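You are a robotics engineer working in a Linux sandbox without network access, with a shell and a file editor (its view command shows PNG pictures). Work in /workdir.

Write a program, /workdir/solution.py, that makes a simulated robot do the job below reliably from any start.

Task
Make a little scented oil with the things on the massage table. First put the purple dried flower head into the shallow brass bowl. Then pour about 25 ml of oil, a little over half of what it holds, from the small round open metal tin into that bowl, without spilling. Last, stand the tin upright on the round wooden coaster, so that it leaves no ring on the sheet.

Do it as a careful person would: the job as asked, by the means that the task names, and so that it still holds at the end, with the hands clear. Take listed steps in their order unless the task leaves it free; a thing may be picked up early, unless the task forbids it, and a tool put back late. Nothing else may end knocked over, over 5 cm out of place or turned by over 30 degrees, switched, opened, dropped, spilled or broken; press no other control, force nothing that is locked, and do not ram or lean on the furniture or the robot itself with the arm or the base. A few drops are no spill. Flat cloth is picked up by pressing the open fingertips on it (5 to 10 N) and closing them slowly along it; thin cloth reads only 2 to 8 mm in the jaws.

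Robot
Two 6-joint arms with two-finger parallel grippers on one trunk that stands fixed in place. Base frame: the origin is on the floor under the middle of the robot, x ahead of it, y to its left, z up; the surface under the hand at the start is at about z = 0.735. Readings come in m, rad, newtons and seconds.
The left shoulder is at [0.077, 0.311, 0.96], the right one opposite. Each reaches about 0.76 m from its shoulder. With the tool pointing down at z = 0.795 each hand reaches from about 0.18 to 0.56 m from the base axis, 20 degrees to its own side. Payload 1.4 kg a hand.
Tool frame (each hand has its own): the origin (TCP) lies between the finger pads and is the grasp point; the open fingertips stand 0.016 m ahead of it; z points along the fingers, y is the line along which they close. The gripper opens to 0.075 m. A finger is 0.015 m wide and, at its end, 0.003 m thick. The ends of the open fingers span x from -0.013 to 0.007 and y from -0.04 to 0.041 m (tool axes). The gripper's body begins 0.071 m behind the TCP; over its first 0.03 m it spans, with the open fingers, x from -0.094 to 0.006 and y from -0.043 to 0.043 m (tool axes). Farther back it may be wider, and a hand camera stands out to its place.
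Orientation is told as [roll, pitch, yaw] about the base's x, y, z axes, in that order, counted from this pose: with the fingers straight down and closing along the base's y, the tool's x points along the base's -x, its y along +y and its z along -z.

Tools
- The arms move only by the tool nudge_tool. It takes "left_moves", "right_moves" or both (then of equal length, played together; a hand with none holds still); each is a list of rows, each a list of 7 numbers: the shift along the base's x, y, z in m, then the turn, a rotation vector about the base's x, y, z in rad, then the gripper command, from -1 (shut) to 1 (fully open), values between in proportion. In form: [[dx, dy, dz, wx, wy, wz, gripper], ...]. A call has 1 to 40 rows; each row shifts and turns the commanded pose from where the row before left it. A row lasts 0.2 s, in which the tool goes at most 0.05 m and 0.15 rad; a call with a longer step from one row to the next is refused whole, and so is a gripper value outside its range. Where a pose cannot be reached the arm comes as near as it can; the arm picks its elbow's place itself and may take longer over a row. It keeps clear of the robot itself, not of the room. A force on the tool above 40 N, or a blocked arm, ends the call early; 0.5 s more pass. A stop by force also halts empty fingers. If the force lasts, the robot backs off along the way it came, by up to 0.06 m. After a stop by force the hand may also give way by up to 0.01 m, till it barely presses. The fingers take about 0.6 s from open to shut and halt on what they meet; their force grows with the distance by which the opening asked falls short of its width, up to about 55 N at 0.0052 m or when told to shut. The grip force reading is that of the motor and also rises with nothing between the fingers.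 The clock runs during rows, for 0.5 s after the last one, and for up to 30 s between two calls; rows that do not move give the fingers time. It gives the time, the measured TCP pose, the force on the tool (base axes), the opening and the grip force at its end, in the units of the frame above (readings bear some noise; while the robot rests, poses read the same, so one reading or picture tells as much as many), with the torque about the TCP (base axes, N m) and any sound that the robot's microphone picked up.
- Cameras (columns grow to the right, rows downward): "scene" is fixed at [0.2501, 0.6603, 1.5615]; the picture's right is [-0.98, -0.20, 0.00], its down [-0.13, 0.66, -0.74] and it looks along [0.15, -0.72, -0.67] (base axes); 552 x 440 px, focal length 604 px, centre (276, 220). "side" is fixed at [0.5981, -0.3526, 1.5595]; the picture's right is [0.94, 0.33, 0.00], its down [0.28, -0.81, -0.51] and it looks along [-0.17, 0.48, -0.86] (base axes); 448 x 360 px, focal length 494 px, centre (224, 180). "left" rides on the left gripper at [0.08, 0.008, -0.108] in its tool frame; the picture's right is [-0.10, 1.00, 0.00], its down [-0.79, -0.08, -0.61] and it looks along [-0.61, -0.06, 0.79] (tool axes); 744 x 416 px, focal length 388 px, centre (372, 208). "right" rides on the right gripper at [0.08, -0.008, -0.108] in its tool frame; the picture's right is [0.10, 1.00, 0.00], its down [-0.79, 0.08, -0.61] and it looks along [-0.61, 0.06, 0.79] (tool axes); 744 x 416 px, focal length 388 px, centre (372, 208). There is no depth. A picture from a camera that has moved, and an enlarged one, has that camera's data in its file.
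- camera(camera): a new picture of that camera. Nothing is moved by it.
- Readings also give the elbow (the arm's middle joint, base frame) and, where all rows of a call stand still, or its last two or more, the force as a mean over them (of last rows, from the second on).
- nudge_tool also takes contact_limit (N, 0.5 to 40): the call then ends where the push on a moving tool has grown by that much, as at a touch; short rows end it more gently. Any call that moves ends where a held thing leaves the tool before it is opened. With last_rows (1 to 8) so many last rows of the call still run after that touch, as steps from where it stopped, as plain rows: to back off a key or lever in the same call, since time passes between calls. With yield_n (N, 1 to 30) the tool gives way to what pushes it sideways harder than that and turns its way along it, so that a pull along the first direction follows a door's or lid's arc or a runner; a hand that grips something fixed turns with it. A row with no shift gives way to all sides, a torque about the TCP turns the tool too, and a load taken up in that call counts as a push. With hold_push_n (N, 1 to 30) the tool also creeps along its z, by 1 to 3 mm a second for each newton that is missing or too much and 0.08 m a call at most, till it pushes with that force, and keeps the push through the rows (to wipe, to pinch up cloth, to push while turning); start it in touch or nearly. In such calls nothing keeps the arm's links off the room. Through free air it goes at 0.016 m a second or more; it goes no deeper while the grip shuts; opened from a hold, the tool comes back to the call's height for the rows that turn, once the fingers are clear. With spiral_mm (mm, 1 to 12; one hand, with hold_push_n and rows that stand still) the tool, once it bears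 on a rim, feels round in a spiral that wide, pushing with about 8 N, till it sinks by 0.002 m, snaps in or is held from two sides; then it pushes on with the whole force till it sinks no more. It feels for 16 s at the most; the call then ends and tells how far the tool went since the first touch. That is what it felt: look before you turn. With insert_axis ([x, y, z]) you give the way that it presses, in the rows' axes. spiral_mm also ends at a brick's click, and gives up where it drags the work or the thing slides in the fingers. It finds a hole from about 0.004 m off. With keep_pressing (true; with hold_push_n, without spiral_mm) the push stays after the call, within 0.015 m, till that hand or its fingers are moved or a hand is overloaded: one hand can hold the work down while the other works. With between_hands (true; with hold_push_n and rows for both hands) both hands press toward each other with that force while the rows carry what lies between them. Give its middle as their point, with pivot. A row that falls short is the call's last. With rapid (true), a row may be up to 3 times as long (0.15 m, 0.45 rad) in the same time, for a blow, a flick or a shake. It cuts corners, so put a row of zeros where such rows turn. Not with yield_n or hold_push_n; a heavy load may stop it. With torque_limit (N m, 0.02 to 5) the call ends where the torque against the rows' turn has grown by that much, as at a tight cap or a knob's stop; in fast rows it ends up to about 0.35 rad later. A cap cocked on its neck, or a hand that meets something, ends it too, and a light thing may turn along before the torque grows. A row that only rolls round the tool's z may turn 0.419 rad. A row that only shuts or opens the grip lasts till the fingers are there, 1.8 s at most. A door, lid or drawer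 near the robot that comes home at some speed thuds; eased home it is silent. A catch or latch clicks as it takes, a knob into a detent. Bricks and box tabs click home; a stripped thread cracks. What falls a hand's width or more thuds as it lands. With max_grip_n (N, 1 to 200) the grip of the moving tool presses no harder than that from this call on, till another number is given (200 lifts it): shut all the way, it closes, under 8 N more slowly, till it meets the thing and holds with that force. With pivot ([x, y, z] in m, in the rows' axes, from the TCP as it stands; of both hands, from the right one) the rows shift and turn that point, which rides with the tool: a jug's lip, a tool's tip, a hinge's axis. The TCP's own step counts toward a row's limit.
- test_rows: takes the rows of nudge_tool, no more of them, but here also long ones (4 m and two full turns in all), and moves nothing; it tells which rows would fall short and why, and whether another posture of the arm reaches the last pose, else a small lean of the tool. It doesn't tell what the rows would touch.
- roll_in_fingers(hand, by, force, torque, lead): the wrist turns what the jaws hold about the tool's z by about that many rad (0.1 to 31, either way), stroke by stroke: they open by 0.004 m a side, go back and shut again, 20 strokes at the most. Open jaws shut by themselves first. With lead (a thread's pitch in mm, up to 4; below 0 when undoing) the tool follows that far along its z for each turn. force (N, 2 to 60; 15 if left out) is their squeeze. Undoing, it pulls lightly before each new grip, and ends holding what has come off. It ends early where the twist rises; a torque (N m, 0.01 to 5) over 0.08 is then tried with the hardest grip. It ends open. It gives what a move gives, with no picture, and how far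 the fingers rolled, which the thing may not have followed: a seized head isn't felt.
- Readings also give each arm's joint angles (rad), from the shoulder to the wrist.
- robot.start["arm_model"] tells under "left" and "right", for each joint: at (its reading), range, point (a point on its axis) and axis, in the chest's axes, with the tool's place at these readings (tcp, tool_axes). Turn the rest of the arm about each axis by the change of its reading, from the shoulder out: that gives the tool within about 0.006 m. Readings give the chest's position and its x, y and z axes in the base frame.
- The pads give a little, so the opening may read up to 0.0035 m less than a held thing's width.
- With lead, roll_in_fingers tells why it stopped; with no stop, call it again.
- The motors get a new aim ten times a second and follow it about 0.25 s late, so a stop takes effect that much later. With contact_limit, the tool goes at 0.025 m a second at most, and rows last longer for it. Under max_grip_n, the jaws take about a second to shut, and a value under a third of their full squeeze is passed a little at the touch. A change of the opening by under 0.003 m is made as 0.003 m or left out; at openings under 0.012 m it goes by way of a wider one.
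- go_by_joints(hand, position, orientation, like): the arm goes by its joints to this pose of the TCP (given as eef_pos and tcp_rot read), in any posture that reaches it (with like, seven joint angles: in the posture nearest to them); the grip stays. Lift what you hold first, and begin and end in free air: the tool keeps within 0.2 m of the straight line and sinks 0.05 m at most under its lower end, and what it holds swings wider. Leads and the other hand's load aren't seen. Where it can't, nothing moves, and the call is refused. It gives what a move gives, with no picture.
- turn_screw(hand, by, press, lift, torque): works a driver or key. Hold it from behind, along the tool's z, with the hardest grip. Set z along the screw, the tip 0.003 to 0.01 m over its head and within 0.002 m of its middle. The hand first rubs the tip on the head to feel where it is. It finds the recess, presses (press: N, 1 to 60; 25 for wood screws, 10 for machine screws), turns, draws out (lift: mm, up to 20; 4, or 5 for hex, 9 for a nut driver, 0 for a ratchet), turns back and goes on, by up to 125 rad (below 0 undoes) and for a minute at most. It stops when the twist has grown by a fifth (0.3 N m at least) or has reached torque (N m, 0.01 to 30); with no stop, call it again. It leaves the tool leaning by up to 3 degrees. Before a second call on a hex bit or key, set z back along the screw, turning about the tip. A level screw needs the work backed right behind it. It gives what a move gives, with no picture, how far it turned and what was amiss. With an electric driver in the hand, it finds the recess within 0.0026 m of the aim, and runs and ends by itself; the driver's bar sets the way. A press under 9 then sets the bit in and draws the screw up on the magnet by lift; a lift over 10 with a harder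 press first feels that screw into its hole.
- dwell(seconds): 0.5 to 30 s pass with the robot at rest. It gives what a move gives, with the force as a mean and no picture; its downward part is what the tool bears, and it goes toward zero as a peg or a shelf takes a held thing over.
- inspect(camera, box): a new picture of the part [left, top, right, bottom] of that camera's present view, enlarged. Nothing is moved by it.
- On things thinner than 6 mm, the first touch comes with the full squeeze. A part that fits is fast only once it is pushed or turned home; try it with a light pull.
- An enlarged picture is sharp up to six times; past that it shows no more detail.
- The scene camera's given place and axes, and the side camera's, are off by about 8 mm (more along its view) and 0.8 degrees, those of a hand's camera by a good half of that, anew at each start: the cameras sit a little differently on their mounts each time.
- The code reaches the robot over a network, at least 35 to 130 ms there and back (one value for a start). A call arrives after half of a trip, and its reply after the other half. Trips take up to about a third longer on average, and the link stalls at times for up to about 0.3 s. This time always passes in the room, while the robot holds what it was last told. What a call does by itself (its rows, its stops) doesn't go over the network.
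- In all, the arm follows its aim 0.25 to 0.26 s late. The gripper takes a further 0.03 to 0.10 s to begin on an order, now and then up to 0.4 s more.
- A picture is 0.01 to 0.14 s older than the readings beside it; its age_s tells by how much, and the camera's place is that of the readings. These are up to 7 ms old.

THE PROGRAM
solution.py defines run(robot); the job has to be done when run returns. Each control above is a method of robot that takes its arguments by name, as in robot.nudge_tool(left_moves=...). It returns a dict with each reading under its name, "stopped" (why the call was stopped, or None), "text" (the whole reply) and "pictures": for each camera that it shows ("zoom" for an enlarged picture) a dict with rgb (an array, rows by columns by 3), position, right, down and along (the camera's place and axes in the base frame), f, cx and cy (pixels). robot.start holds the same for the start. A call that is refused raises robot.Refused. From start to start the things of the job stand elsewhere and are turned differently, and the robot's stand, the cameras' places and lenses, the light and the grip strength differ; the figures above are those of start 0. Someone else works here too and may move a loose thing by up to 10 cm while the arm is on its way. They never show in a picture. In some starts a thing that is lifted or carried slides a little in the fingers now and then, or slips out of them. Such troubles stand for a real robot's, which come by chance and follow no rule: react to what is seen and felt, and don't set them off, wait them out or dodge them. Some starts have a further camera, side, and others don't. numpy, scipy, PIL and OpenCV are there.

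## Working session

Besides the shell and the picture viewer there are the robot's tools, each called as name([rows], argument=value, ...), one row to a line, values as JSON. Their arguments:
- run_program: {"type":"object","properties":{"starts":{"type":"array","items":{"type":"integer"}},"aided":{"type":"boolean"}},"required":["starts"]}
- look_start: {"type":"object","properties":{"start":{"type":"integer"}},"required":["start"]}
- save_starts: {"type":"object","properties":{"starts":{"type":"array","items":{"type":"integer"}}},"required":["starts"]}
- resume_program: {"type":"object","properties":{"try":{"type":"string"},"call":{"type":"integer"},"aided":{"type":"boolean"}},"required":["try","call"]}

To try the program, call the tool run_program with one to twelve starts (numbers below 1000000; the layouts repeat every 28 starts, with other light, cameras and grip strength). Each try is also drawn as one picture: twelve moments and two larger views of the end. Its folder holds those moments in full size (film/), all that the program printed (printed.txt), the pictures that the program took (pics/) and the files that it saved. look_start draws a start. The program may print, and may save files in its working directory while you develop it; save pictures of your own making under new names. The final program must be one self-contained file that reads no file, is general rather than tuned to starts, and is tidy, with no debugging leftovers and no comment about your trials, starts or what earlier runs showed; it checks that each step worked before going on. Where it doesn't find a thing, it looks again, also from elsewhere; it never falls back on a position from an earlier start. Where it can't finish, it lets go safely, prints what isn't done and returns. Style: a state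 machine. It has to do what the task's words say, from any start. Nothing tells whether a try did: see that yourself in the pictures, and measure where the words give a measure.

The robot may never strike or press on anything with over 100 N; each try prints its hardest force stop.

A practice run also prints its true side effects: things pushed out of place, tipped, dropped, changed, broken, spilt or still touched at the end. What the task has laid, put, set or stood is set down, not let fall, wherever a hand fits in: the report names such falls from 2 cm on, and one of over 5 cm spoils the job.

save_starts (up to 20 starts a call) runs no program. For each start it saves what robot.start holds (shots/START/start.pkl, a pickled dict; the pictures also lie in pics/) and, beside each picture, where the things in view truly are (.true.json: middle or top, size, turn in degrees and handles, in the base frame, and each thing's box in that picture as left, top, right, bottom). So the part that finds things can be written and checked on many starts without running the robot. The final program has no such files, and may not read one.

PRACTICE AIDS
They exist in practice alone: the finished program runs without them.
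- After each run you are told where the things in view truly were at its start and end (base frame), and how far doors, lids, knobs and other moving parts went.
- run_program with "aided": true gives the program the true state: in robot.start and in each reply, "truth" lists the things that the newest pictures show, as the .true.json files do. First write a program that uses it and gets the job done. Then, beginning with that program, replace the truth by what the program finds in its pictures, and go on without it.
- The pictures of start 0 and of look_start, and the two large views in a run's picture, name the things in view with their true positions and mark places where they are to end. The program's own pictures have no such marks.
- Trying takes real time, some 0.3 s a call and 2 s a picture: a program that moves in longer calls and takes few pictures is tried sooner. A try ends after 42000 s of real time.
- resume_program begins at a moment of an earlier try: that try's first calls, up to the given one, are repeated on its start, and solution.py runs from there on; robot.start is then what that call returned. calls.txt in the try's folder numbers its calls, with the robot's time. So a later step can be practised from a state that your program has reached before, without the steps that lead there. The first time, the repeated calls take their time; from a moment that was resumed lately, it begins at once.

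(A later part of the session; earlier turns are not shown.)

```bash
cd /workdir && cat src/f_arm.py src/g_eyes.py
```

```text
# ---------------------------------------------------------------- arms

class Setback(Exception):
    """A step did not work out; the message says what was seen or felt."""


def eased_calls(seconds):
    """Shares of a move at the ends of its rows, call by call, each with a soft start and stop."""
    rows = int(np.ceil(seconds / ROW_SECONDS)) + 4
    calls = int(np.ceil(rows / 40))
    s = np.linspace(0, 1, rows // calls + 1)[1:]
    return [(call + s - np.sin(2 * np.pi * s) / (2 * np.pi)) / calls for call in range(calls)]


class Arm:
    """Moves one hand to true poses, making up for reading errors and joint friction."""

    FRICTION = np.array([.004, .009, .006, .005, .005, .005])
    BACKLASH = np.array([.0024, .0005, 0, 0, .001, .0005])
    RUN_UP = 0.009

    def __init__(self, robot, hand, world, readings):
        self.robot, self.hand, self.world, self.readings = robot, hand, world, readings
        self.linkage, self.planner = world.linkages[hand], Planner(world, hand)
        self.grip, self.slack = 1.0, np.zeros(6)
        self.load = self.hold = None
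        self._restart_from_reading()

    @property
    def joints(self):
        return self.linkage.mirrored(np.delete(self.readings[self.hand + "_joint angles"], 2)) + self.slack

    @property
    def opening(self):
        return self.readings[self.hand + "_grip_width"]

    @property
    def push(self):
        return self.readings[self.hand + "_contact_force"][2]

    def read_pose(self):
        rotation = Rotation.from_euler("xyz", self.readings[self.hand + "_tcp_rot"])
        return np.array(self.readings[self.hand + "_eef_pos"]), rotation.as_matrix() @ FINGERS_DOWN

    def pose(self):
        return self.world.posture(self.hand, self.joints)[:2]

    def aim(self):
        return self.world.posture(self.hand, self.aimed_joints)[:2]

    def solids(self, with_links):
        """The convex parts of the hand and of a tin in it, as point sets in the base frame."""
        tcp, axes, joints, _ = self.world.posture(self.hand, self.joints)
        parts = hand_parts(self.opening)[:None if with_links else 2]
        parts += [tin_points(self.hold)] if self.hold else []
        corners = np.stack(grid(*[(-0.045, 0.045)] * 3), axis=1)
        links = [np.vstack([a + corners, b + corners]) for a, b in zip(joints, joints[1:])]
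        return [tcp + part @ axes.T for part in parts] + links * with_links

    def grip_force(self):
        """The mean of a few readings, since each is noisy."""
        replies = [self.robot.dwell(seconds=0.5) for _ in range(3)]
        self.readings.update(replies[-1])
        return np.mean([reply[self.hand + "_grip_force"] for reply in replies])

    def grips(self, kind):
        if kind == "flower":
            return self.opening > 0.012 and self.grip_force() > 0.2
        return 0.053 < self.opening < 0.064

    def _restart_from_reading(self):
        self.command, self.aimed_joints, self.trim = self.read_pose(), self.joints, np.zeros(6)

    def _row(self):
        """The row that takes the command to the aimed joints plus their trim."""
        tcp, axes, _, _ = self.linkage.forward(
            np.clip(self.aimed_joints + self.trim, Linkage.LOW, Linkage.HIGH))
        step = np.append(tcp - self.command[0], turn_vector(axes @ self.command[1].T))
        self.command = tcp, axes
        return step.tolist() + [self.grip]

    def _send(self, rows, **options):
        try:
            reply = self.robot.nudge_tool(**{self.hand + "_moves": rows}, **options)
        except self.robot.Refused as refusal:
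            self._restart_from_reading()
            raise Setback(f"a move was refused: {refusal}") from refusal
        before = self.joints
        self.readings.update(reply)
        self.slack = np.clip(self.slack + before - self.joints, -self.BACKLASH, self.BACKLASH)
        short = [f"{key}: {reply[key]}" for key in reply if "out of reach" in key]
        if reply["stopped"] or short:
            self._restart_from_reading()
            raise Setback(f"the {self.hand} arm stopped: {reply['stopped'] or short[0]}")

    def follow(self, tcps, frames):
        """Goes through true poses, one row each."""
        rows = []
        for tcp, axes in zip(tcps, frames):
            joints = self.world.joints_for(self.hand, tcp, axes)
            change, self.aimed_joints = joints - self.aimed_joints, joints
            self.trim += ((self.FRICTION * np.sign(change) - self.trim)
                          * np.minimum(1, np.abs(change) / 0.03))
            rows.append(self._row())
        self._send(rows)

    def move(self, tcp, axes, speed=0.09):
        origin = self.aim()
        length = max(np.linalg.norm(tcp - origin[0]),
                     0.35 * np.linalg.norm(turn_vector(axes @ origin[1].T)))
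        for shares in eased_calls(length / speed):
            self.follow(*self.linkage.swing(origin, (tcp, axes), shares))

    def settle(self, tolerance=0.0012):
        """Leans the command against the joints' friction until the hand is at its aim."""
        for _ in range(8):
            (tcp, axes), (wanted_tcp, wanted_axes) = self.pose(), self.aim()
            if (np.linalg.norm(tcp - wanted_tcp) < tolerance
                    and np.linalg.norm(turn_vector(axes @ wanted_axes.T)) < 6 * tolerance):
                return
            self.trim += 0.8 * np.clip(self.aimed_joints - self.joints, -0.03, 0.03)
            self._send([self._row()])

    def touch_down(self, gap):
        """Lowers the load over the gap that is left, in steps, until the hand follows no more."""
        tcp, axes = self.aim()
        goal = tcp - gap * UP
        self.move(goal + 0.003 * UP, axes, 0.01)
        free_push, heights = self.push, []
        for depth in np.arange(-0.002, 0.014, 0.001):
            self.follow([goal - depth * UP], [axes])
            heights.append(self.pose()[0][2] - goal[2])
            stalled = len(heights) > 3 and heights[-4] - heights[-1] < 0.0008
            if self.push > free_push + 6 or (stalled and heights[-1] < 0.0015):
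                break
        self.move(goal + heights[-1] * UP, axes, 0.01)
        if abs(heights[-1]) > 0.007:
            raise Setback(f"the {self.load} came to rest {1000 * heights[-1]:.0f} mm off its height")

    def rise(self):
        """Goes straight up until the hand is over everything on the sheet."""
        tcp, axes = self.aim()
        if self.world.aloft(tcp)[2] > tcp[2] + 0.003:
            self.move(self.world.aloft(tcp), axes, 0.025 if self.load else 0.05)

    def mend_elbow(self):
        """Brings the elbow back if it has gone over to the wrong side of the stretched arm."""
        if self.joints[2] > Linkage.STRETCHED + 0.05:
            return
        tcp, axes = self.read_pose()
        tcp = self.world.aloft(tcp) + 0.1 * (self.linkage.base - tcp)
        joints = self.linkage.mirrored(self.linkage.inverse(tcp, axes))
        self.readings.update(self.robot.go_by_joints(
            hand=self.hand, position=tcp.tolist(), like=np.insert(joints, 2, 0).tolist(),
            orientation=self.readings[self.hand + "_tcp_rot"]))
        self._restart_from_reading()

    def travel(self, tcp, axes):
        """Goes to a pose over the top of everything on the sheet."""
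        speed = 0.05 if self.load else 0.09
        self.rise()
        goal = self.world.aloft(tcp), axes
        if not self.planner.way_is_free(self.aim(), goal):
            self.move(*self.planner.detour(self.aim(), goal), speed)
        self.move(*goal, speed)
        if tcp[2] < goal[0][2]:
            self.move(tcp, axes, speed / 2)

    def turn_to(self, inward, radius, lean):
        """Goes to a pose high over the sheet, turned inward by an angle; a held tin stays upright."""
        if self.hold:
            yaw = max(inward, -0.3) * self.linkage.mirror
            offset, axes = 0.42 * level_vector(yaw) - 0.11 * UP, level_axes(self.hold, yaw)
        else:
            yaw = inward * self.linkage.mirror
            offset, axes = radius * level_vector(yaw) + 0.02 * UP, tool_axes(yaw, lean)
        if np.linalg.norm(self.linkage.base + offset - self.aim()[0]) > 0.03:
            self.travel(self.linkage.base + offset, axes)

    def park(self):
        self.turn_to(-0.8, 0.25, 0.1)

    def set_opening(self, opening, rows=1, **options):
        """Takes the jaws to an opening; more rows do it more gently."""
        openings = np.linspace(self.opening, opening, rows + 1)[1:]
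        grips = np.clip(2 * openings / FULL_OPENING - 1, -1, 1).tolist()
        self.grip = grips[-1]
        self._send([[0.0] * 6 + [grip] for grip in grips + grips[-1:]], **options)

    def let_go(self, opening):
        rows = 4 if self.hold else 1
        self.load = self.hold = None
        self.set_opening(opening, rows)

    def squeeze(self, force):
        """Shuts the jaws with a bounded force and waits until they stand still."""
        self.grip = -1.0
        for _ in range(8):
            before = self.opening
            self._send([[0.0] * 6 + [self.grip]] * 3, max_grip_n=force)
            if abs(self.opening - before) < 0.0004:
                return

    def pinch(self, width):
        """Takes the flower, which is about this wide, lightly between the jaws.

        Jaws that are told to shut hunt by several millimetres, enough to crush it. So they are
        sent to a set opening, each time with a run-up and a little narrower, until they feel it.
        """
        goal = width
        for _ in range(12):
            with suppress(Setback):
                self.set_opening(goal + self.RUN_UP, max_grip_n=3.5)
            self.grip = 2 * (self.opening - self.RUN_UP) / FULL_OPENING - 1
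            with suppress(Setback):
                self._send([[0.0] * 6 + [self.grip]], max_grip_n=3.5)
            force = self.grip_force()
            if force > 1.0 or goal < 0.6 * width:
                return
            goal = self.opening + force / FLOWER_STIFFNESS - 0.0017
# ---------------------------------------------------------------- looking

class Eyes:
    """Takes pictures and feeds what they show into the estimate of the world."""

    def __init__(self, robot, world, arms):
        self.robot, self.world, self.arms = robot, world, arms
        self.fixed = [camera for camera in robot.start["pictures"] if camera not in HANDS]
        self.lightest, self.templates, self.visited, self.oil_readings = {}, {}, [], []
        for camera in HANDS + tuple(self.fixed):
            self.look(camera, robot.start["pictures"].get(camera))

    def look(self, camera, picture=None):
        """A new view, which names the things that it has seen and those that it finds missing."""
        view = self._view(camera, picture or self.robot.camera(camera=camera)["pictures"][camera])
        if camera in HANDS and self.arms[camera].opening > FULL_OPENING - 0.001:
            self._note_open_hand(view)
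        held = [arm.load for arm in self.arms.values()]
        for kind in [kind for kind in NEEDED if kind not in held]:
            if self._sight(view, kind):
                view.seen.add(kind)
            elif self.world.knows(kind) and is_missing(view, kind, self.world.place(kind)):
                view.missing.add(kind)
            if kind == "tin" and self.world.knows(kind) and kind not in view.missing:
                view.hide(tin_points(Rim(self.world.place(kind) - TIN_HEIGHT / 2 * UP, -UP)))
        stones = find_blobs(view, "stone", self.world.sheet_z + SHAPES["stone"].middle)
        self.world.stones += [stone.place for stone in stones[:1]]
        return view

    def _view(self, camera, picture):
        view = View(camera, picture, self.arms[camera].joints if camera in HANDS else None)
        self.world.correct(view)
        for hand in [camera] if camera in HANDS else HANDS:
            for solid in self.arms[hand].solids(with_links=hand != camera):
                view.hide(solid)
        return view

    def _enlarge(self, view, local):
        """An enlarged view of a tin that lies at this place in camera axes."""
        middle, reach = view.pixel(local), 0.046 * view.f * np.linalg.norm(local) / local[2] ** 2
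        box = np.clip([middle - reach, middle + reach], 0, view.size).astype(int)
        reply = self.robot.inspect(camera=view.camera, box=box.ravel().tolist())
        return self._view(view.camera, reply["pictures"]["zoom"])

    def _note_open_hand(self, view):
        """Keeps how the camera sits on the hand, and finds the fingertips, which tell that better."""
        hand, (tcp, axes) = view.camera, self.arms[view.camera].read_pose()
        self.templates[hand] = view, (view.read_place - tcp) @ axes, axes.T @ view.read_axes
        self.lightest[hand] = np.maximum(self.lightest.get(hand, -9), view.colour[..., 2])
        nominal = (tcp + FINGERTIPS @ axes.T - view.read_place) @ view.read_axes
        tips = find_fingertips(self.lightest[hand], view.pixel(nominal))
        if tips is not None:
            self.world.fingertips[hand] = nominal, (tips - view.centre) / view.f

    def _sight(self, view, kind):
        """Measures a thing where it should be or, if it is not there, where it shows instead."""
        world = self.world
        blobs = find_blobs(view, kind, world.sheet_z + SHAPES[kind].middle)
        if world.knows(kind):
            place = world.place(kind)
            if self._measure(view, kind, patch_about(view, kind, place), place):
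                return True
            blobs = [blob for blob in blobs if level_distance(blob.place, place) < 0.14]
        return any(self._measure(view, kind, blob.hull, blob.place) for blob in blobs[:3])

    def _measure(self, view, kind, hull, guess):
        if kind == "tin":
            close = np.linalg.norm(guess - view.place) < CLOSE_VIEW
            likely = hull is not None or (close and not is_missing(view, kind, guess))
            return likely and self._measure_tin(view, guess)
        fitted = None if hull is None else fit_outline(view, kind, hull, guess)
        return fitted is not None and self.world.add(view, kind, *fitted)

    def _measure_tin(self, view, guess):
        middle, up = view.local(guess + TIN_HEIGHT / 2 * UP), UP @ view.axes
        if view.shows(view.pixel(middle + tin_edges(middle, up)[0])).mean() < 0.7:
            return False
        view = self._enlarge(view, middle)
        rim = RimFinder(view, Rim(middle, up)).find(0.012)
        if rim is None or angle_between(rim.axis, up) > 0.12:
            return False
        covariance = 0.0003 ** 2 * np.eye(3) + 0.008 ** 2 * np.outer(rim.middle, rim.middle)
        if not self.world.add(view, "tin", rim.middle - TIN_HEIGHT / 2 * rim.axis, covariance, rim.axis):
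            return False
        self._gauge(view, rim, rim.axis)
        return True

    def _gauge(self, view, rim, up):
        ml = gauge_oil(view, rim, up) if angle_between(rim.axis, up) < 0.1 else None
        if ml is not None:
            self.oil_readings.append(ml)

    def held_tin(self, view):
        """Measures how the tin now sits in the jaws, and its oil if the camera can see that."""
        arm = self.arms[view.camera]
        tcp, axes = arm.pose()
        guess = Rim(view.local(tcp + axes @ arm.hold.middle), axes @ arm.hold.axis @ view.axes)
        view = self._enlarge(view, guess.middle)
        view.hidden[:] = 0
        finder = RimFinder(view, guess)
        rim = (finder.find(0.006, np.linspace(-0.15, 0.15, 7))
               or finder.find(0.014, np.linspace(-0.42, 0.42, 13)))
        if rim is not None:
            arm.hold = Rim((view.place + view.axes @ rim.middle - tcp) @ axes, view.axes @ rim.axis @ axes)
            self._gauge(view, rim, UP @ view.axes)

    def flower_near(self, view, place, distance):
        """Whether the view shows the flower about this place, as in the jaws or in the bowl."""
        whole = hull_area(view.project(place + outline_points("flower")))
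        return any(hull_area(hull) > 0.2 * whole
                   and level_distance(view.on_plane(hull.mean(axis=0), place[2]), place) < distance
                   for hull in patches(view, "flower"))

    def study(self, arm, kind, count):
        """Looks at a thing from the new viewpoints that tell the most; says if it was seen."""
        seen = False
        for _ in range(count):
            arm.travel(*self._best_viewpoint(arm, kind))
            seen |= kind in self.look(arm.hand).seen
        return seen

    def _best_viewpoint(self, arm, kind):
        world, (template, mount_place, mount_axes) = self.world, self.templates[arm.hand]
        view, options = copy.copy(template), []
        tcps, frames = arm.planner.viewpoints(kind)
        for i in np.random.default_rng(len(self.visited)).permutation(len(tcps))[:150]:
            view.read_place, view.read_axes = tcps[i] + frames[i] @ mount_place, frames[i] @ mount_axes
            view.joints = arm.linkage.inverse(tcps[i], frames[i])
            world.correct(view)
            shown = [name for name in world.spots if view.shows(
                view.project(world.place(name) + 1.3 * outline_points(name)), border=15).all()]
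            gain = world.worth_of(view, shown) + 100 * (kind in shown)
            gain -= sum(10 for place in self.visited if np.linalg.norm(place - view.place) < 0.03)
            options.append((gain, i, view.place))
        if not options:
            raise Setback(f"the {arm.hand} hand cannot get a view of the {kind}")
        _, best, place = max(options)
        self.visited.append(place)
        return tcps[best], frames[best]

    def search(self, kinds):
        """Looks from more and more places until all these things are found."""
        places = self._search_places()
        while not all(map(self.world.knows, kinds)):
            cameras = next(places, None)
            if cameras is None:
                missing = [kind for kind in kinds if not self.world.knows(kind)]
                raise Setback("no camera shows the " + " or the ".join(missing))
            for camera in cameras:
                self.look(camera)

    def _search_places(self):
        yield self.fixed
        for arm in self.arms.values():
            arm.park()
        yield self.fixed
        for arm in sorted(self.arms.values(), key=lambda arm: bool(arm.load)):
            for pose in ((.0, .26, .0), (.6, .26, .0), (.5, .36, .2), (-.2, .36, .2)):
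                arm.turn_to(*pose)
                yield [arm.hand] + self.fixed
            arm.park()
```

```bash
cd /workdir && cat src/h_job.py; cat show.py ed.py mont.py pics.py
```

```text
# ---------------------------------------------------------------- the job

class Job:
    """The state machine: each state does one step, checks it and returns the next state."""

    MOST_SETBACKS = 14
    ML_TOLERANCE = 3.0
    ML_HELD_BACK = 0.7

    def __init__(self, robot):
        self.robot = robot
        self.world = World({hand: Linkage(hand, robot.start) for hand in HANDS},
                           set(robot.start["pictures"]).union(HANDS))
        readings = dict(robot.start)
        self.arms = {hand: Arm(robot, hand, self.world, readings) for hand in HANDS}
        self.eyes = Eyes(robot, self.world, self.arms)
        self.arm = self.arms["right"]
        self.flower_released = self.flower_done = self.tin_released = self.tin_done = False
        self.first_ml = self.tin_ml = None
        self.extra_tilt = self.last_tilt = 0.0

    @property
    def poured_ml(self):
        return 0.0 if self.first_ml is None else self.first_ml - self.tin_ml

    @property
    def oil_done(self):
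        return self.poured_ml > POUR_ML - self.ML_TOLERANCE

    def run(self):
        state, setbacks = self.take_stock, 0
        while state:
            try:
                state = state()
            except (Setback, self.robot.Refused) as trouble:
                print(f"{state.__name__}: {trouble}")
                setbacks += 1
                state = (self.take_stock if setbacks < self.MOST_SETBACKS
                         else self.withdraw if setbacks < self.MOST_SETBACKS + 3 else None)
        self.report()

    def report(self):
        steps = {"flower in the bowl": self.flower_done, "oil poured": self.oil_done,
                 "tin on the coaster": self.tin_done}
        undone = [step for step, done in steps.items() if not done]
        print("Not done: " + ", ".join(undone) if undone else "Done",
              f"(about {self.poured_ml:.0f} ml poured)")

    # ------------------------------------------------------------ states

    def take_stock(self):
        """Gets the hand clear, finds what is still needed and chooses the step to go on with."""
        arm = self.arm
        if arm.load and not arm.grips(arm.load):
            self.flower_released = arm.load == "flower"
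            arm.load = arm.hold = None
        if not arm.load and arm.grip < 0:
            arm.set_opening(min(FULL_OPENING, max(FLOWER_OPENING, arm.opening + 0.02)), 3)
        arm.mend_elbow()
        arm.rise()
        if not arm.load:
            arm.set_opening(FULL_OPENING)
        if self.tin_done:
            return self.withdraw
        if self.flower_released:
            return self.check_flower
        self.world.forget(arm.load)
        self.eyes.search([kind for kind in NEEDED if kind != arm.load
                          and not (kind == "flower" and self.flower_done)])
        if arm.load and not self._grip_serves():
            return self.set_aside
        if not self.flower_done:
            return self.put_flower if arm.load else self.pick_flower
        if not arm.load:
            return self.check_tin if self.tin_released else self.pick_tin
        return self.stand_tin if self.oil_done else self.pour

    def pick_flower(self):
        arm = self._choose_arm("flower")
        self._study("flower", 3)
        grasp = self._pose_at("flower", arm.planner.flower_grasp())
        self._come_down("flower", grasp, (0.06,), FLOWER_OPENING)
        arm.set_opening(FLOWER_OPENING)
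        self._come_down("flower", grasp, (0.025, 0.006, 0.0), FLOWER_OPENING)
        taken_from = grasp()
        arm.pinch(2 * SHAPES["flower"].radius)
        self._lift("flower")
        if not self.eyes.flower_near(self.eyes.look(arm.hand), arm.pose()[0] - 0.01 * UP, 0.03):
            arm.move(*taken_from, 0.04)
            arm.let_go(FLOWER_OPENING)
            raise Setback("the flower does not show in the jaws")
        return self.take_stock

    def put_flower(self):
        release = self._pose_at("bowl", self.arm.planner.flower_release())
        self._come_down("bowl", release, (0.075, 0.045, 0.008, 0.0), FLOWER_OPENING)
        self.arm.let_go(self.arm.opening + 0.016)
        self.flower_released = True
        return self.take_stock

    def check_flower(self):
        for _ in range(3):
            self.eyes.search(["bowl"])
            view = self.eyes.look(self.arm.hand)
            if self.eyes.flower_near(view, self.world.place("bowl") - 0.012 * UP, 0.042):
                self.flower_released, self.flower_done = False, True
                self.world.forget("flower")
                return self.take_stock
            if "flower" in view.seen:
                break
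            release = self.arm.planner.flower_release()
            self.arm.travel(self.world.place("bowl") + release.offset + 0.13 * UP, release.axes)
        self.flower_released = False
        raise Setback("the flower does not show in the bowl")

    def pick_tin(self):
        self._note_oil()
        arm = self._choose_arm("tin")
        self.eyes.study(arm, "coaster", 2)
        self._study_tin(3)
        if self.tin_ml is None:
            raise Setback("the oil's level does not show in the tin")
        grasp = self._pose_at("tin", arm.planner.grasp("tin", self._pouring_tilt()))
        self._come_down("tin", grasp, (0.06, 0.03, 0.006, 0.0))
        arm.squeeze(6)
        arm.squeeze(20)
        self._lift("tin")
        return self.take_stock

    def pour(self):
        arm, tilt = self.arm, self._pouring_tilt()
        way = arm.planner.pour_from(arm.aim(), arm.hold, tilt)
        if way is None:
            return self.set_aside

        def pose(angle=0.0):
            return pouring_pose(arm.hold, arm.planner.lip(), way.yaw, way.toward, angle)

        self._come_down("bowl", pose, (0.06, 0.02, 0.0))
        self.first_ml = self.first_ml or self.tin_ml
        self._tip(pose, tilt)
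        self.last_tilt, self.tin_ml = tilt, oil_kept(tilt - self.extra_tilt)
        self.robot.dwell(seconds=3)
        self.eyes.oil_readings.clear()
        self.eyes.held_tin(self.eyes.look(arm.hand))
        self._check_oil()
        return self.take_stock

    def stand_tin(self):
        self._stand_on("coaster")
        self.tin_released = True
        return self.take_stock

    def check_tin(self):
        self._study_tin(2)
        self.tin_released = False
        self._check_oil()
        offset = level_distance(self.world.place("tin"), self.world.place("coaster"))
        if offset > 0.012:
            raise Setback(f"the tin stands {1000 * offset:.0f} mm off the coaster's middle")
        self.tin_done = True
        return self.withdraw

    def set_aside(self):
        """Sets the load down where either hand can take it with a grip that serves."""
        kind, tilt = self.arm.load, self._pouring_tilt()
        options = [(cost + min(Planner(world, hand).grasp(kind, tilt).cost for hand in HANDS), world)
                   for cost, world in self._ways_to_set_down()]
        cost, world = min(options, key=lambda option: option[0], default=(np.inf, None))
        if cost >= NEW_GRIP_COST:
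            self.world.spots.clear()
            raise Setback(f"neither arm can take the {kind} to where it has to go")
        self._set_down(world.place(kind))
        raise Setback(f"the {kind} had to be set down for a new grip")

    def withdraw(self):
        """Sets down what is still held and takes the hand away."""
        if self.arm.load:
            for _, world in self._ways_to_set_down()[:1]:
                self._set_down(world.place(self.arm.load))
        self.arm.park()

    # ------------------------------------------------------------ parts of states

    def _choose_arm(self, kind):
        costs = {arm: arm.planner.grasp(kind, self._pouring_tilt()).cost for arm in self.arms.values()}
        best, other = sorted(costs, key=costs.get)
        if not np.isfinite(costs[best]):
            self.world.spots.clear()
            raise Setback(f"neither hand gets at the {kind}")
        self.arm = best
        other.park()
        return best

    def _grip_serves(self):
        """Whether the load sits deep enough in the jaws and can be taken where it has to go."""
        arm = self.arm
        if arm.hold and not self.oil_done and pad_overlap(arm.hold) < 0.009:
            return False
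        return arm.planner.later_cost(arm.hold, self._pouring_tilt()) < NEW_GRIP_COST

    def _ways_to_set_down(self):
        """The cost and the world that result from each free place in reach, the best one first."""
        arm, ways = self.arm, []
        self.world.forget(arm.load)
        for camera in self.eyes.fixed:
            self.eyes.look(camera)
        for place in self.world.free_places(arm.load):
            planner = Planner(self.world.supposing(arm.load, place), arm.hand)
            reach = planner.tin_release(arm.hold, "tin") if arm.hold else planner.flower_grasp()
            if np.isfinite(reach.cost):
                ways.append((reach.cost + 10 * level_distance(place, arm.pose()[0]), planner.world))
        return sorted(ways, key=lambda way: way[0])

    def _set_down(self, place):
        arm = self.arm
        self.world.expect(arm.load, place)
        if arm.hold:
            self._stand_on("tin")
        else:
            pose = self._pose_at("flower", arm.planner.flower_grasp())
            self._come_down("flower", pose, (0.06, 0.003), FLOWER_OPENING)
            arm.let_go(FLOWER_OPENING)

    def _stand_on(self, kind):
        arm = self.arm
        axes = self._pose_at(kind, arm.planner.tin_release(arm.hold, kind))()[1]
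        yaw, tilt = heading(axes), np.round(angle_between(axes @ arm.hold.axis, UP), 3)
        self._come_down(kind, lambda: standing_pose(arm.hold, arm.planner.footing(kind), yaw, tilt),
                        (0.06, 0.025, 0.012))
        arm.touch_down(0.012)
        self.world.expect("tin", self.world.place(kind))
        self.eyes.oil_readings.clear()
        arm.let_go(FULL_OPENING)

    def _pose_at(self, kind, reach):
        """A function that gives the planned pose for the newest estimate of the thing's place."""
        if not np.isfinite(reach.cost):
            raise Setback(f"the {kind} is out of the {self.arm.hand} hand's reach")
        return lambda: (self.world.place(kind) + reach.offset, reach.axes)

    def _come_down(self, kind, pose, heights, opening=FULL_OPENING):
        """Comes down on a thing by stages, checking at each that it is still there and free."""
        arm, planned = self.arm, self.world.place(kind)
        for height in heights:
            tcp, axes = pose()
            if height > 0.05:
                arm.travel(self.world.aloft(tcp + height * UP), axes)
                self._watch(kind, planned, self.eyes.fixed)
            else:
                self._check_pose(kind, tcp, axes, opening)
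                arm.move(tcp + height * UP, axes, 0.02)
                arm.settle()
                self._watch(kind, planned)

    def _check_pose(self, kind, tcp, axes, opening=FULL_OPENING):
        if self.arm.linkage.margin(tcp, axes) < 0.001:
            raise Setback(f"the {kind} is no longer in reach with this grip")
        if self.arm.planner.clearance(tcp, axes, opening, kind) < 0:
            raise Setback(f"there is no longer room for the hand at the {kind}")

    def _watch(self, kind, planned, other_cameras=()):
        """Checks that the hand still has its load and that the things have stayed in place."""
        arm = self.arm
        if arm.load and not arm.grips(arm.load):
            raise Setback(f"the jaws no longer hold the {arm.load}")
        views = [self.eyes.look(camera) for camera in (*other_cameras, arm.hand)]
        if arm.hold:
            self.eyes.held_tin(views[-1])
        for name in NEEDED:
            if any(name in view.missing for view in views) and not any(name in view.seen for view in views):
                self.world.forget(name)
                raise Setback(f"the {name} does not show where it was")
        if level_distance(self.world.place(kind), planned) > 0.012:
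            raise Setback(f"the {kind} is not where it was")

    def _lift(self, kind):
        arm = self.arm
        if not arm.grips(kind):
            raise Setback(f"the jaws shut to {1000 * arm.opening:.0f} mm, which is not the {kind}")
        tcp, axes = arm.pose()
        if kind == "tin":
            arm.hold = Rim((self.world.place(kind) + TIN_HEIGHT / 2 * UP - tcp) @ axes, UP @ axes)
        arm.load = kind
        self.world.forget(kind)
        arm.rise()
        if arm.hold:
            self.eyes.held_tin(self.eyes.look(arm.hand))

    def _study(self, kind, count):
        if not self.eyes.study(self.arm, kind, count):
            self.world.forget(kind)
            raise Setback(f"the {kind} does not show where it was expected")

    def _study_tin(self, count):
        self._study("tin", count)
        self._note_oil()

    def _pouring_tilt(self):
        """The tilt that lets out just short of the measure, since oil cannot be taken back."""
        if self.oil_done:
            return 0.0
        full = self.first_ml or self.tin_ml or 1.6 * POUR_ML
        return min(tilt_keeping(full - POUR_ML + self.ML_HELD_BACK) + self.extra_tilt, MOST_TILT)

    def _tip(self, pose, tilt):
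        """Tips the tin by stages, watching the bowl and the grip, and always rights it again."""
        arm, planned, upright = self.arm, self.world.place("bowl"), pose()
        try:
            for stage in np.linspace(tilt_keeping(self.tin_ml) - 0.1, tilt - 0.05, 5):
                self._check_pose("bowl", *pose(tilt))
                arm.move(*pose(stage), 0.02)
                self._watch("bowl", planned)
                upright = pose()
            arm.move(*pose(tilt), 0.02)
            arm.settle()
            self.robot.dwell(seconds=6)
        finally:
            arm.move(*upright, 0.06)

    def _note_oil(self):
        """Takes in the readings of the oil's level; after pouring they tell if the tilt fell short."""
        if not self.eyes.oil_readings:
            return
        ml = np.median(self.eyes.oil_readings)
        if not self.last_tilt:
            self.tin_ml = ml
        elif ml > self.tin_ml:
            self.tin_ml = ml
            self.extra_tilt = np.clip(self.last_tilt - tilt_keeping(ml), 0, 0.2)

    def _check_oil(self):
        self._note_oil()
        if not self.oil_done:
            raise Setback(f"only {self.poured_ml:.0f} ml have left the tin")


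def run(robot):
    Job(robot).run()
import sys,re,glob
# short digest of dev.txt
for d in sys.argv[1:]:
  for f in sorted(glob.glob(f'runs/{d}*/dev.txt')):
    print('#####',f);L=open(f).read().splitlines();last=None;res=[]
    for i,l in enumerate(L):
        nxt=L[i+1] if i+1<len(L) else ''
        if ' res ' in l: res.append(l.split()[3]+'/'+l.split()[5]);continue
        if res: print('         res',' '.join(res));res=[]
        if '== take_stock' in l: continue
        if ' look ' in l and not ('MISSING' in l or 'squeeze' in nxt or 'pinch' in nxt or 'SETBACK' in nxt or 'withdraw' in nxt): continue
        if ' hold ' in l and 'SETB' not in l:
            v=[float(x) for x in re.findall(r'-?\d+\.?\d*',l.split('hold')[1].split('tilt')[0])]
            ch=last is None or max(abs(v[0]-last[0]),abs(v[2]-last[2]),abs(v[3]-last[3]),abs(v[4]-last[4]))>2
            last=v
            if not(ch or '==' in nxt or ' res ' in nxt or 'SETB' in nxt or float(l.split('tilt')[1].split()[0])>47): continue
        if 'feet' in l: continue
        print(l[:175])
def ed(f,*pairs):
    s=open(f).read()
    for p in pairs:
        if len(p)==2:
            assert s.count(p[0])==1,(f,p[0],s.count(p[0]));s=s.replace(*p)
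        else:
            a=s.index(p[0]);b=s.index(p[1],a) if p[1] else len(s);s=s[:a]+p[2]+s[b:]
    open(f,'w').write(s)
import sys
from PIL import Image,ImageDraw
def mont(files,out,cols=3,scale=1.0,labels=None):
    ims=[Image.open(f).convert('RGB') if isinstance(f,str) else f for f in files]
    w=int(max(i.width for i in ims)*scale);h=int(max(i.height for i in ims)*scale)
    rows=(len(ims)+cols-1)//cols
    M=Image.new('RGB',(w*cols,h*rows))
    for k,i in enumerate(ims):
        i=i.resize((int(i.width*scale),int(i.height*scale)),Image.LANCZOS)
        ImageDraw.Draw(i).text((3,3),labels[k] if labels else (files[k][-40:] if isinstance(files[k],str) else str(k)),fill=(0,255,0))
        M.paste(i,((k%cols)*w,(k//cols)*h))
    M.save(out)
if __name__=='__main__':
    mont(sys.argv[4:],sys.argv[1],int(sys.argv[2]),float(sys.argv[3]))
import glob
def pics(run):
    L=open(f'runs/{run}/calls.txt').read().splitlines()
    calls=[int(l.split()[0]) for l in L if l.split()[-1] in('camera','inspect')]
    F=[f for f in sorted(glob.glob(f'runs/{run}/pics/*.png')) if '/000_' not in f]
    assert len(F)==len(calls),(len(F),len(calls))
    return dict(zip(calls,F))
```

```bash
cd /workdir && (timeout 560 python3 t7.py 0 > t7_0.txt 2>&1 & timeout 560 python3 t7.py 1 > t7_1.txt 2>&1; wait); cat t7_0.txt t7_1.txt | cut -c1-200
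```

```text
0 l fl c2.4 a+0.5 l0.15 bo c2.2 a+0.0 l0.30 True| r ti c6.2 a+0.0 l0.88 pour 0.6 co c0.6 a+0.0 l0.88 True
2 r fl c2.5 a+0.0 l0.45 bo c2.2 a+0.0 l0.30 True| r ti c1.8 a+0.0 l0.56 pour 1.0 co c0.2 a+0.0 l0.56 True
4 l fl c2.2 a+0.0 l0.07 bo c2.2 a+0.0 l0.30 True| r ti c0.9 a+0.0 l0.24 pour 0.9 co c0.0 a+0.0 l0.24 True
6 l fl c3.5 a-0.8 l0.60 bo c2.2 a+0.0 l0.30 True| l ti c2.3 a+0.5 l0.64 pour 1.1 co c0.1 a+0.0 l0.64 True
8 r fl c2.5 a+0.3 l0.30 bo c2.2 a+0.0 l0.30 True| r ti c1.6 a+0.9 l0.36 pour 0.9 co c0.0 a+0.0 l0.36 True
10 l fl c2.3 a+0.0 l0.07 bo c2.2 a+0.0 l0.30 True| r ti c2.6 a+1.1 l0.36 pour 0.9 co c0.0 a+0.0 l0.36 True
12 l fl c2.3 a+0.0 l0.07 bo c2.2 a+0.0 l0.30 True| r ti c2.6 a+0.0 l0.64 pour 1.5 co c0.1 a+0.0 l0.64 True
    bowl [0.48 0.16] l fl c2.3 a+0.0 l0.07 bo c2.2 a+0.0 l0.30 True| r ti c3.8 a+0.0 l0.68 pour 2.6 co c0.0 a+0.0 l0.68 True late 100.0
    coaster [ 0.72 -0.04] l fl c2.3 a+0.0 l0.07 bo c2.2 a+0.0 l0.30 True| r ti c14.4 a+0.0 l0.88 pour 1.1 co c9.8 a+0.0 l1.04 True late 100.0
14 l fl c2.7 a-0.3 l0.15 bo c2.6 a+0.0 l0.40 True| r ti c1.4 a+0.0 l0.56 pour 0.6 co c0.2 a+0.0 l0.56 True
16 r fl c2.3 a+0.2 l0.07 bo c2.2 a+0.0 l0.30 True| r ti c1.4 a+1.1 l0.20 pour 0.9 co c0.0 a+0.0 l0.20 True
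    bowl [0.44 0.06] r fl c2.3 a+0.2 l0.07 bo c2.3 a+0.0 l0.30 True| r ti c1.7 a+1.1 l0.36 pour 1.0 co c0.0 a+0.0 l0.36 True late 100.0
72 3
1 r fl c2.3 a+0.0 l0.15 bo c2.2 a+0.0 l0.30 True| r ti c1.9 a+0.6 l0.56 pour 0.9 co c0.2 a+0.0 l0.56 True
3 l fl c2.3 a+0.0 l0.07 bo c2.2 a+0.0 l0.30 True| r ti c3.4 a+0.0 l0.76 pour 1.5 co c0.2 a+0.0 l0.76 True
5 l fl c3.1 a-1.1 l0.15 bo c2.2 a+0.0 l0.30 True| r ti c1.4 a-0.2 l0.44 pour 1.0 co c0.1 a+0.0 l0.44 True
7 r fl c2.4 a+0.0 l0.30 bo c2.2 a+0.0 l0.30 True| r ti c0.9 a+0.0 l0.28 pour 0.9 co c0.0 a+0.0 l0.28 True
9 l fl c2.3 a+0.0 l0.07 bo c2.3 a+0.0 l0.30 True| r ti c2.9 a+0.0 l0.80 pour 0.7 co c0.2 a+0.0 l0.80 True
11 r fl c2.3 a+0.0 l0.15 bo c2.2 a+0.0 l0.30 True| r ti c5.1 a+0.8 l0.24 pour 1.0 co c1.4 a-1.7 l0.24 True
    coaster [ 0.51 -0.03] r fl c2.3 a+0.0 l0.15 bo c2.2 a+0.0 l0.30 True| r ti c5.6 a+0.8 l0.24 pour 1.0 co c1.9 a-1.7 l0.24 False late 2.9
    coaster [ 0.59 -0.07] r fl c2.3 a+0.0 l0.15 bo c2.2 a+0.0 l0.30 True| r ti c102.6 a+0.8 l0.24 pour 1.0 co cinf a-1.7 l0.24 False late 100.0
13 r fl c2.4 a+0.0 l0.30 bo c2.2 a+0.0 l0.30 True| r ti c2.0 a-0.3 l0.64 pour 0.9 co c0.1 a+0.0 l0.64 True
15 l fl c2.3 a-0.2 l0.07 bo c2.2 a+0.0 l0.30 True| l ti c1.2 a+0.0 l0.44 pour 0.9 co c0.1 a+0.0 l0.44 True
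17 r fl c2.3 a+0.0 l0.15 bo c2.2 a+0.0 l0.30 True| r ti c4.0 a+0.0 l0.84 pour 0.9 co c0.5 a-0.5 l0.84 True
72 2
```

run_program(starts=[9,7,16,17], aided=true)

```text
start 9: the program ran to its end; ended at 343 s after 228 calls; force stops 0; side effects: none; picture: runs/044_start9/film.png
truly, at the start (base frame, m): dried flower head middle [0.394, 0.147, 0.745], turned 150.0 degrees; singing bowl middle [0.39, -0.13, 0.761], turned -52.0 degrees; empty balm tin middle [0.467, -0.39, 0.748], turned 13.0 degrees; wooden coaster middle [0.721, -0.312, 0.744], turned -134.0 degrees; howlite stone middle [0.54, 0.083, 0.746], turned 0.0 degrees
truly, at the end (base frame, m): dried flower head middle [0.396, -0.143, 0.751], turned 119.0 degrees; singing bowl middle [0.39, -0.13, 0.761], turned -52.0 degrees; empty balm tin middle [0.728, -0.31, 0.766], turned 32.0 degrees; wooden coaster middle [0.721, -0.312, 0.744], turned -134.0 degrees; neck pillow middle [0.31, 0.81, 0.841]
Done (about 24 ml poured)

start 7: the program ran to its end; ended at 336 s after 241 calls; force stops 0; side effects: none; picture: runs/044_start7/film.png
truly, at the start (base frame, m): dried flower head middle [0.496, -0.009, 0.745], turned -41.0 degrees; singing bowl middle [0.368, -0.132, 0.761], turned -141.0 degrees; empty balm tin middle [0.507, -0.441, 0.748], turned -128.0 degrees; wooden coaster middle [0.567, -0.236, 0.744], turned 72.0 degrees; knee bolster middle [0.5, 0.7, 0.85]; neck pillow middle [0.31, 0.76, 0.841]; howlite stone middle [0.54, 0.091, 0.746], turned 0.0 degrees
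truly, at the end (base frame, m): dried flower head middle [0.368, -0.131, 0.749], turned -58.0 degrees; singing bowl middle [0.368, -0.132, 0.761], turned -141.0 degrees; empty balm tin middle [0.567, -0.237, 0.766], turned -100.0 degrees; wooden coaster middle [0.567, -0.236, 0.744], turned 72.0 degrees; neck pillow middle [0.31, 0.76, 0.841]; knee bolster middle [0.5, 0.7, 0.85]
truly, parts that move: cradle clamp lever turns from 0 (shut) to 80 (open) degrees: 0 at the start, 0 to 0 on the way, 0 at the end; arm sling turns from -14 (shut) to 14 (open) degrees: 0 at the start, 0 to 0 on the way, 0 at the end
Done (about 24 ml poured)

start 16: the program ran to its end; ended at 309 s after 219 calls; force stops 0; side effects: none; picture: runs/044_start16/film.png
truly, at the start (base frame, m): dried flower head middle [0.265, 0.088, 0.745], turned -80.0 degrees; singing bowl middle [0.372, -0.01, 0.761], turned -66.0 degrees; empty balm tin middle [0.276, -0.283, 0.748], turned -16.0 degrees; wooden coaster middle [0.379, -0.256, 0.744], turned 99.0 degrees; howlite stone middle [0.344, 0.15, 0.746], turned 0.0 degrees
truly, at the end (base frame, m): dried flower head middle [0.382, 0.012, 0.751], turned -6.0 degrees; singing bowl middle [0.372, -0.01, 0.761], turned -66.0 degrees; empty balm tin middle [0.381, -0.255, 0.766], turned -70.0 degrees; wooden coaster middle [0.379, -0.256, 0.744], turned 99.0 degrees; howlite stone middle [0.344, 0.15, 0.746], turned 0.0 degrees
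Done (about 24 ml poured)

start 17: the program ran to its end; ended at 468 s after 316 calls; force stops 0; side effects: none; picture: runs/044_start17/film.png
truly, at the start (base frame, m): dried flower head middle [0.444, -0.021, 0.745], turned -20.0 degrees; singing bowl middle [0.561, -0.256, 0.761], turned -87.0 degrees; empty balm tin middle [0.482, -0.423, 0.748], turned 1.0 degrees; wooden coaster middle [0.708, -0.198, 0.744], turned -161.0 degrees
truly, at the end (base frame, m): dried flower head middle [0.564, -0.257, 0.749], turned -50.0 degrees; singing bowl middle [0.561, -0.256, 0.761], turned -87.0 degrees; empty balm tin middle [0.709, -0.197, 0.766], turned 4.0 degrees; wooden coaster middle [0.708, -0.198, 0.744], turned -161.0 degrees; neck pillow middle [0.36, 0.81, 0.841]; knee bolster middle [0.55, 0.75, 0.85]
truly, parts that move: face cradle turns from -15 (shut) to 20 (open) degrees: 0 at the start, 0 to 0 on the way, 0 at the end; cradle clamp lever turns from 0 (shut) to 80 (open) degrees: 0 at the start, 0 to 0 on the way, 0 at the end
pick_tin: the right arm stopped: stopped in row 11 (right hand): the held thing left the tool; the commanded pose is now the measured one
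pour: the right arm stopped: stopped in row 14 (right hand): the held thing left the tool; the commanded pose is now the measured one
Done (about 24 ml poured)
```

```bash
cd /workdir && python3 show.py 044_start17 044_start9
```

```text
##### runs/044_start17/dev.txt
  3     2 == pick_flower
 28    42 look right t[-7.4  3.6] b[-6.1  3.9] c[-6.   4.5] F[-8.1  5.5] z-0.6 [434. -18. 753.]  
 33    48    pinch 0.025 0.13
 38    54    pinch 0.0223 1.47
 41    57    pinch 0.0223 1.6
 46    65    pinch 0.0223 1.97
 46    65 == put_flower
 50    75    pinch 0.0223 1.67
 54    75 look right t[-7.2  3.9] B[-6.1  4. ] c[-6.   4.6] z-0.5 [ 549. -251.  833.]  
 66    88    pinch 0.0223 1.57
 67    88 look right t[-7.2  4.3] B[-6.1  4.3] c[-6.1  4.9] z-0.5 [ 552. -254.  808.]  
 79   101    pinch 0.0223 2.1
 80   101 look right t[-7.3  4.3] B[-6.2  4.4] c[-6.2  5. ] z-0.5 [ 551. -251.  769.]  
 86   108    pinch 0.0223 1.67
 90   114 == check_flower
 92   116 == pick_tin
131   169 look right T[-6.3  4.1] B[-5.5  4.1] c[-5.3  4.8] z-0.8 [ 471. -417.  754.] [31.5] 
133   173    squeeze 6 0.0598 6.5
135   176    squeeze 20 0.0593 18.5
136   179    ODD {'stopped in row 11 (right hand)': 'the held thing left the tool; the commanded pose is now the measured one'} stopped in row 11 (right hand): the held thing 
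136   179 SETBACK pick_tin the right arm stopped: stopped in row 11 (right hand): the held thing left the tool; the commanded pose is now the measured one
143   184 == pick_tin
180   253 look right T[-7.   3.8] b[-5.9  4.1] c[-5.9  5. ] z-0.7 [ 466. -418.  753.] [31.7] 
182   257    squeeze 6 0.0598 6.5
184   259    squeeze 20 0.0593 18.0
187   264    hold [-10.2   0.6  -1.4] [46. -0.] tilt 1.2 ml 20 [31.7] ov 24 (1, array([-6.8,  4.2, -0.2])) 0.0593 18.6
187   264 == pour
187   264    way [1.  0.6 0.3]
188   269    ODD {'stopped in row 14 (right hand)': 'the held thing left the tool; the commanded pose is now the measured one'} stopped in row 14 (right hand): the held thing 
188   269 SETBACK pour the right arm stopped: stopped in row 14 (right hand): the held thing left the tool; the commanded pose is now the measured one
194   272 == pick_tin
226   315 look right T[-7.4  3.3] b[-6.5  3.7] c[-6.5  4.8] z-0.9 [ 476. -400.  752.] [31.7] 
228   319    squeeze 6 0.0598 5.8
229   320    squeeze 20 0.0595 18.6
232   325    hold [-10.    0.3  -1.2] [45.9 -0.3] tilt 0.7 ml 28 [31.7] ov 24 (1, array([-6.7,  4. , -0.6])) 0.0595 19.0
232   325 == pour
232   325    way [1.  0.6 0.3]
263   376    hold [-10.4   0.1  -1.7] [45.7 -0.1] tilt 49.0 ml 28 [31.7] ov 24 (49, array([-7.9,  4.1, -0.6])) 0.0593 18.8
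271   398    hold [-10.4   0.1  -1.7] [45.7 -0.1] tilt 0.8 ml 0 [] ov 24 (1, array([-8. ,  5.2, -0.6])) 0.0593 18.3
272   402 == stand_tin
295   429    hold [-10.4   0.1  -1.7] [45.7 -0.1] tilt 0.1 ml 0 [] ov 24 (0, array([-6.2,  3.4, -1.2])) 0.0593 18.6
         res 769.9/0.3 769.9/1.4 771.5/-0.6 771.6/1.1 770.9/0.7 769.0/-0.2 768.3/1.4 768.3/1.6 768.5/1.9
306   442    down [ 696.2 -191.5  769. ] [ 694.7 -191.7  768.5] [-8.0, -1.9, 0.7]
309   448 == check_tin
315   459 look right T[-7.   2.6] b[-7.3  3.7] c[-7.4  4.5] z-0.9 [ 599. -220.  896.] [5.7] 
315   459 == withdraw
316   468 ml 30.801889685383173 6.501416119918482 52.4853423965281 0.0
##### runs/044_start9/dev.txt
  4     2 == pick_flower
 34    52 look left t[-1.6  1.2] b[-2.6  0.5] c[-1.8  3.1] F[-3.4  1.9] z0.9 [388. 150. 754.]  
 39    58    pinch 0.0261 0.07
 44    64    pinch 0.023 0.77
 49    70    pinch 0.0222 1.3
 52    73    pinch 0.0222 1.1
 57    82    pinch 0.0222 1.07
 57    82 == put_flower
 61    92    pinch 0.0222 1.2
 64    92 look left t[-1.7  0.7] B[-2.4  0.6] C[-1.7  1.7] z0.7 [ 389. -125.  841.]  
 69   100    pinch 0.0222 1.03
 70   100 look left t[-1.6  0.6] B[-2.2  0.6] C[-1.6  1.3] z0.7 [ 385. -127.  810.]  
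 82   114    pinch 0.0222 1.27
 83   114 look left t[-1.3  0.7] B[-2.   0.7] c[-1.5  1.3] z0.8 [ 387. -127.  773.]  
 91   122    pinch 0.0222 1.13
 95   128 == check_flower
 97   129 == pick_tin
129   188 look right T[-0.  -0.3] b[-0.9  0.1] c[0.1 1. ] z1.0 [ 461. -390.  754.] [31.7] 
131   192    squeeze 6 0.0593 6.2
132   194    squeeze 20 0.0589 16.1
135   198    hold [-9.9 -0.5 -3.2] [45.2 -0.4] tilt 0.6 ml 9 [31.7] ov 24 (1, array([-1.9, -0.7,  1.6])) 0.0589 15.9
135   198 == pour
135   198    way [0.9 0.  0. ]
169   246    hold [-9.5 -0.3 -2.6] [47.5 -0.1] tilt 50.4 ml 9 [31.7] ov 22 (51, array([-1.6,  0.4,  2.7])) 0.0577 16.6
180   271    hold [-9.2  0.1 -3. ] [49.4  0.1] tilt 2.5 ml 0 [] ov 21 (1, array([-3.2, -1. ,  1.1])) 0.0577 16.0
181   274 == stand_tin
191   289    hold [-8.3 -1.5 -2.4] [49.9  0.2] tilt 2.5 ml 0 [] ov 20 (1, array([-2.2, -0.1,  2.6])) 0.0577 16.1
199   296    hold [-9.7 -1.  -2.4] [47.1 -0.1] tilt 2.8 ml 0 [] ov 23 (2, array([-0.7,  0.5,  3.1])) 0.0577 16.0
         res 781.4/0.7 780.1/1.7 779.1/2.3 779.9/1.2 779.6/2.9 778.3/2.9 777.5/1.5 774.6/1.2 773.3/2.4 772.0/2.6 773.6/2.0 773.6/1.2 773.6/2.8 774.0/3.1 773.6/3.2 772.8/4.1
217   315    down [ 721.6 -308.   772.8] [ 718.2 -308.8  772.7] [2.2, -0.2, -2.1]
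220   321 == check_tin
220   321    DETOUR [ 538.3 -259.7  838.3]
227   336 look right T[-0.   0.2] b[-0.7  0.3] c[0.1 1. ] z0.8 [ 597. -362.  837.] [6.3] 
227   336 == withdraw
228   343 ml 30.801889685383173 6.501416119918482 52.4853423965281 0.0
```

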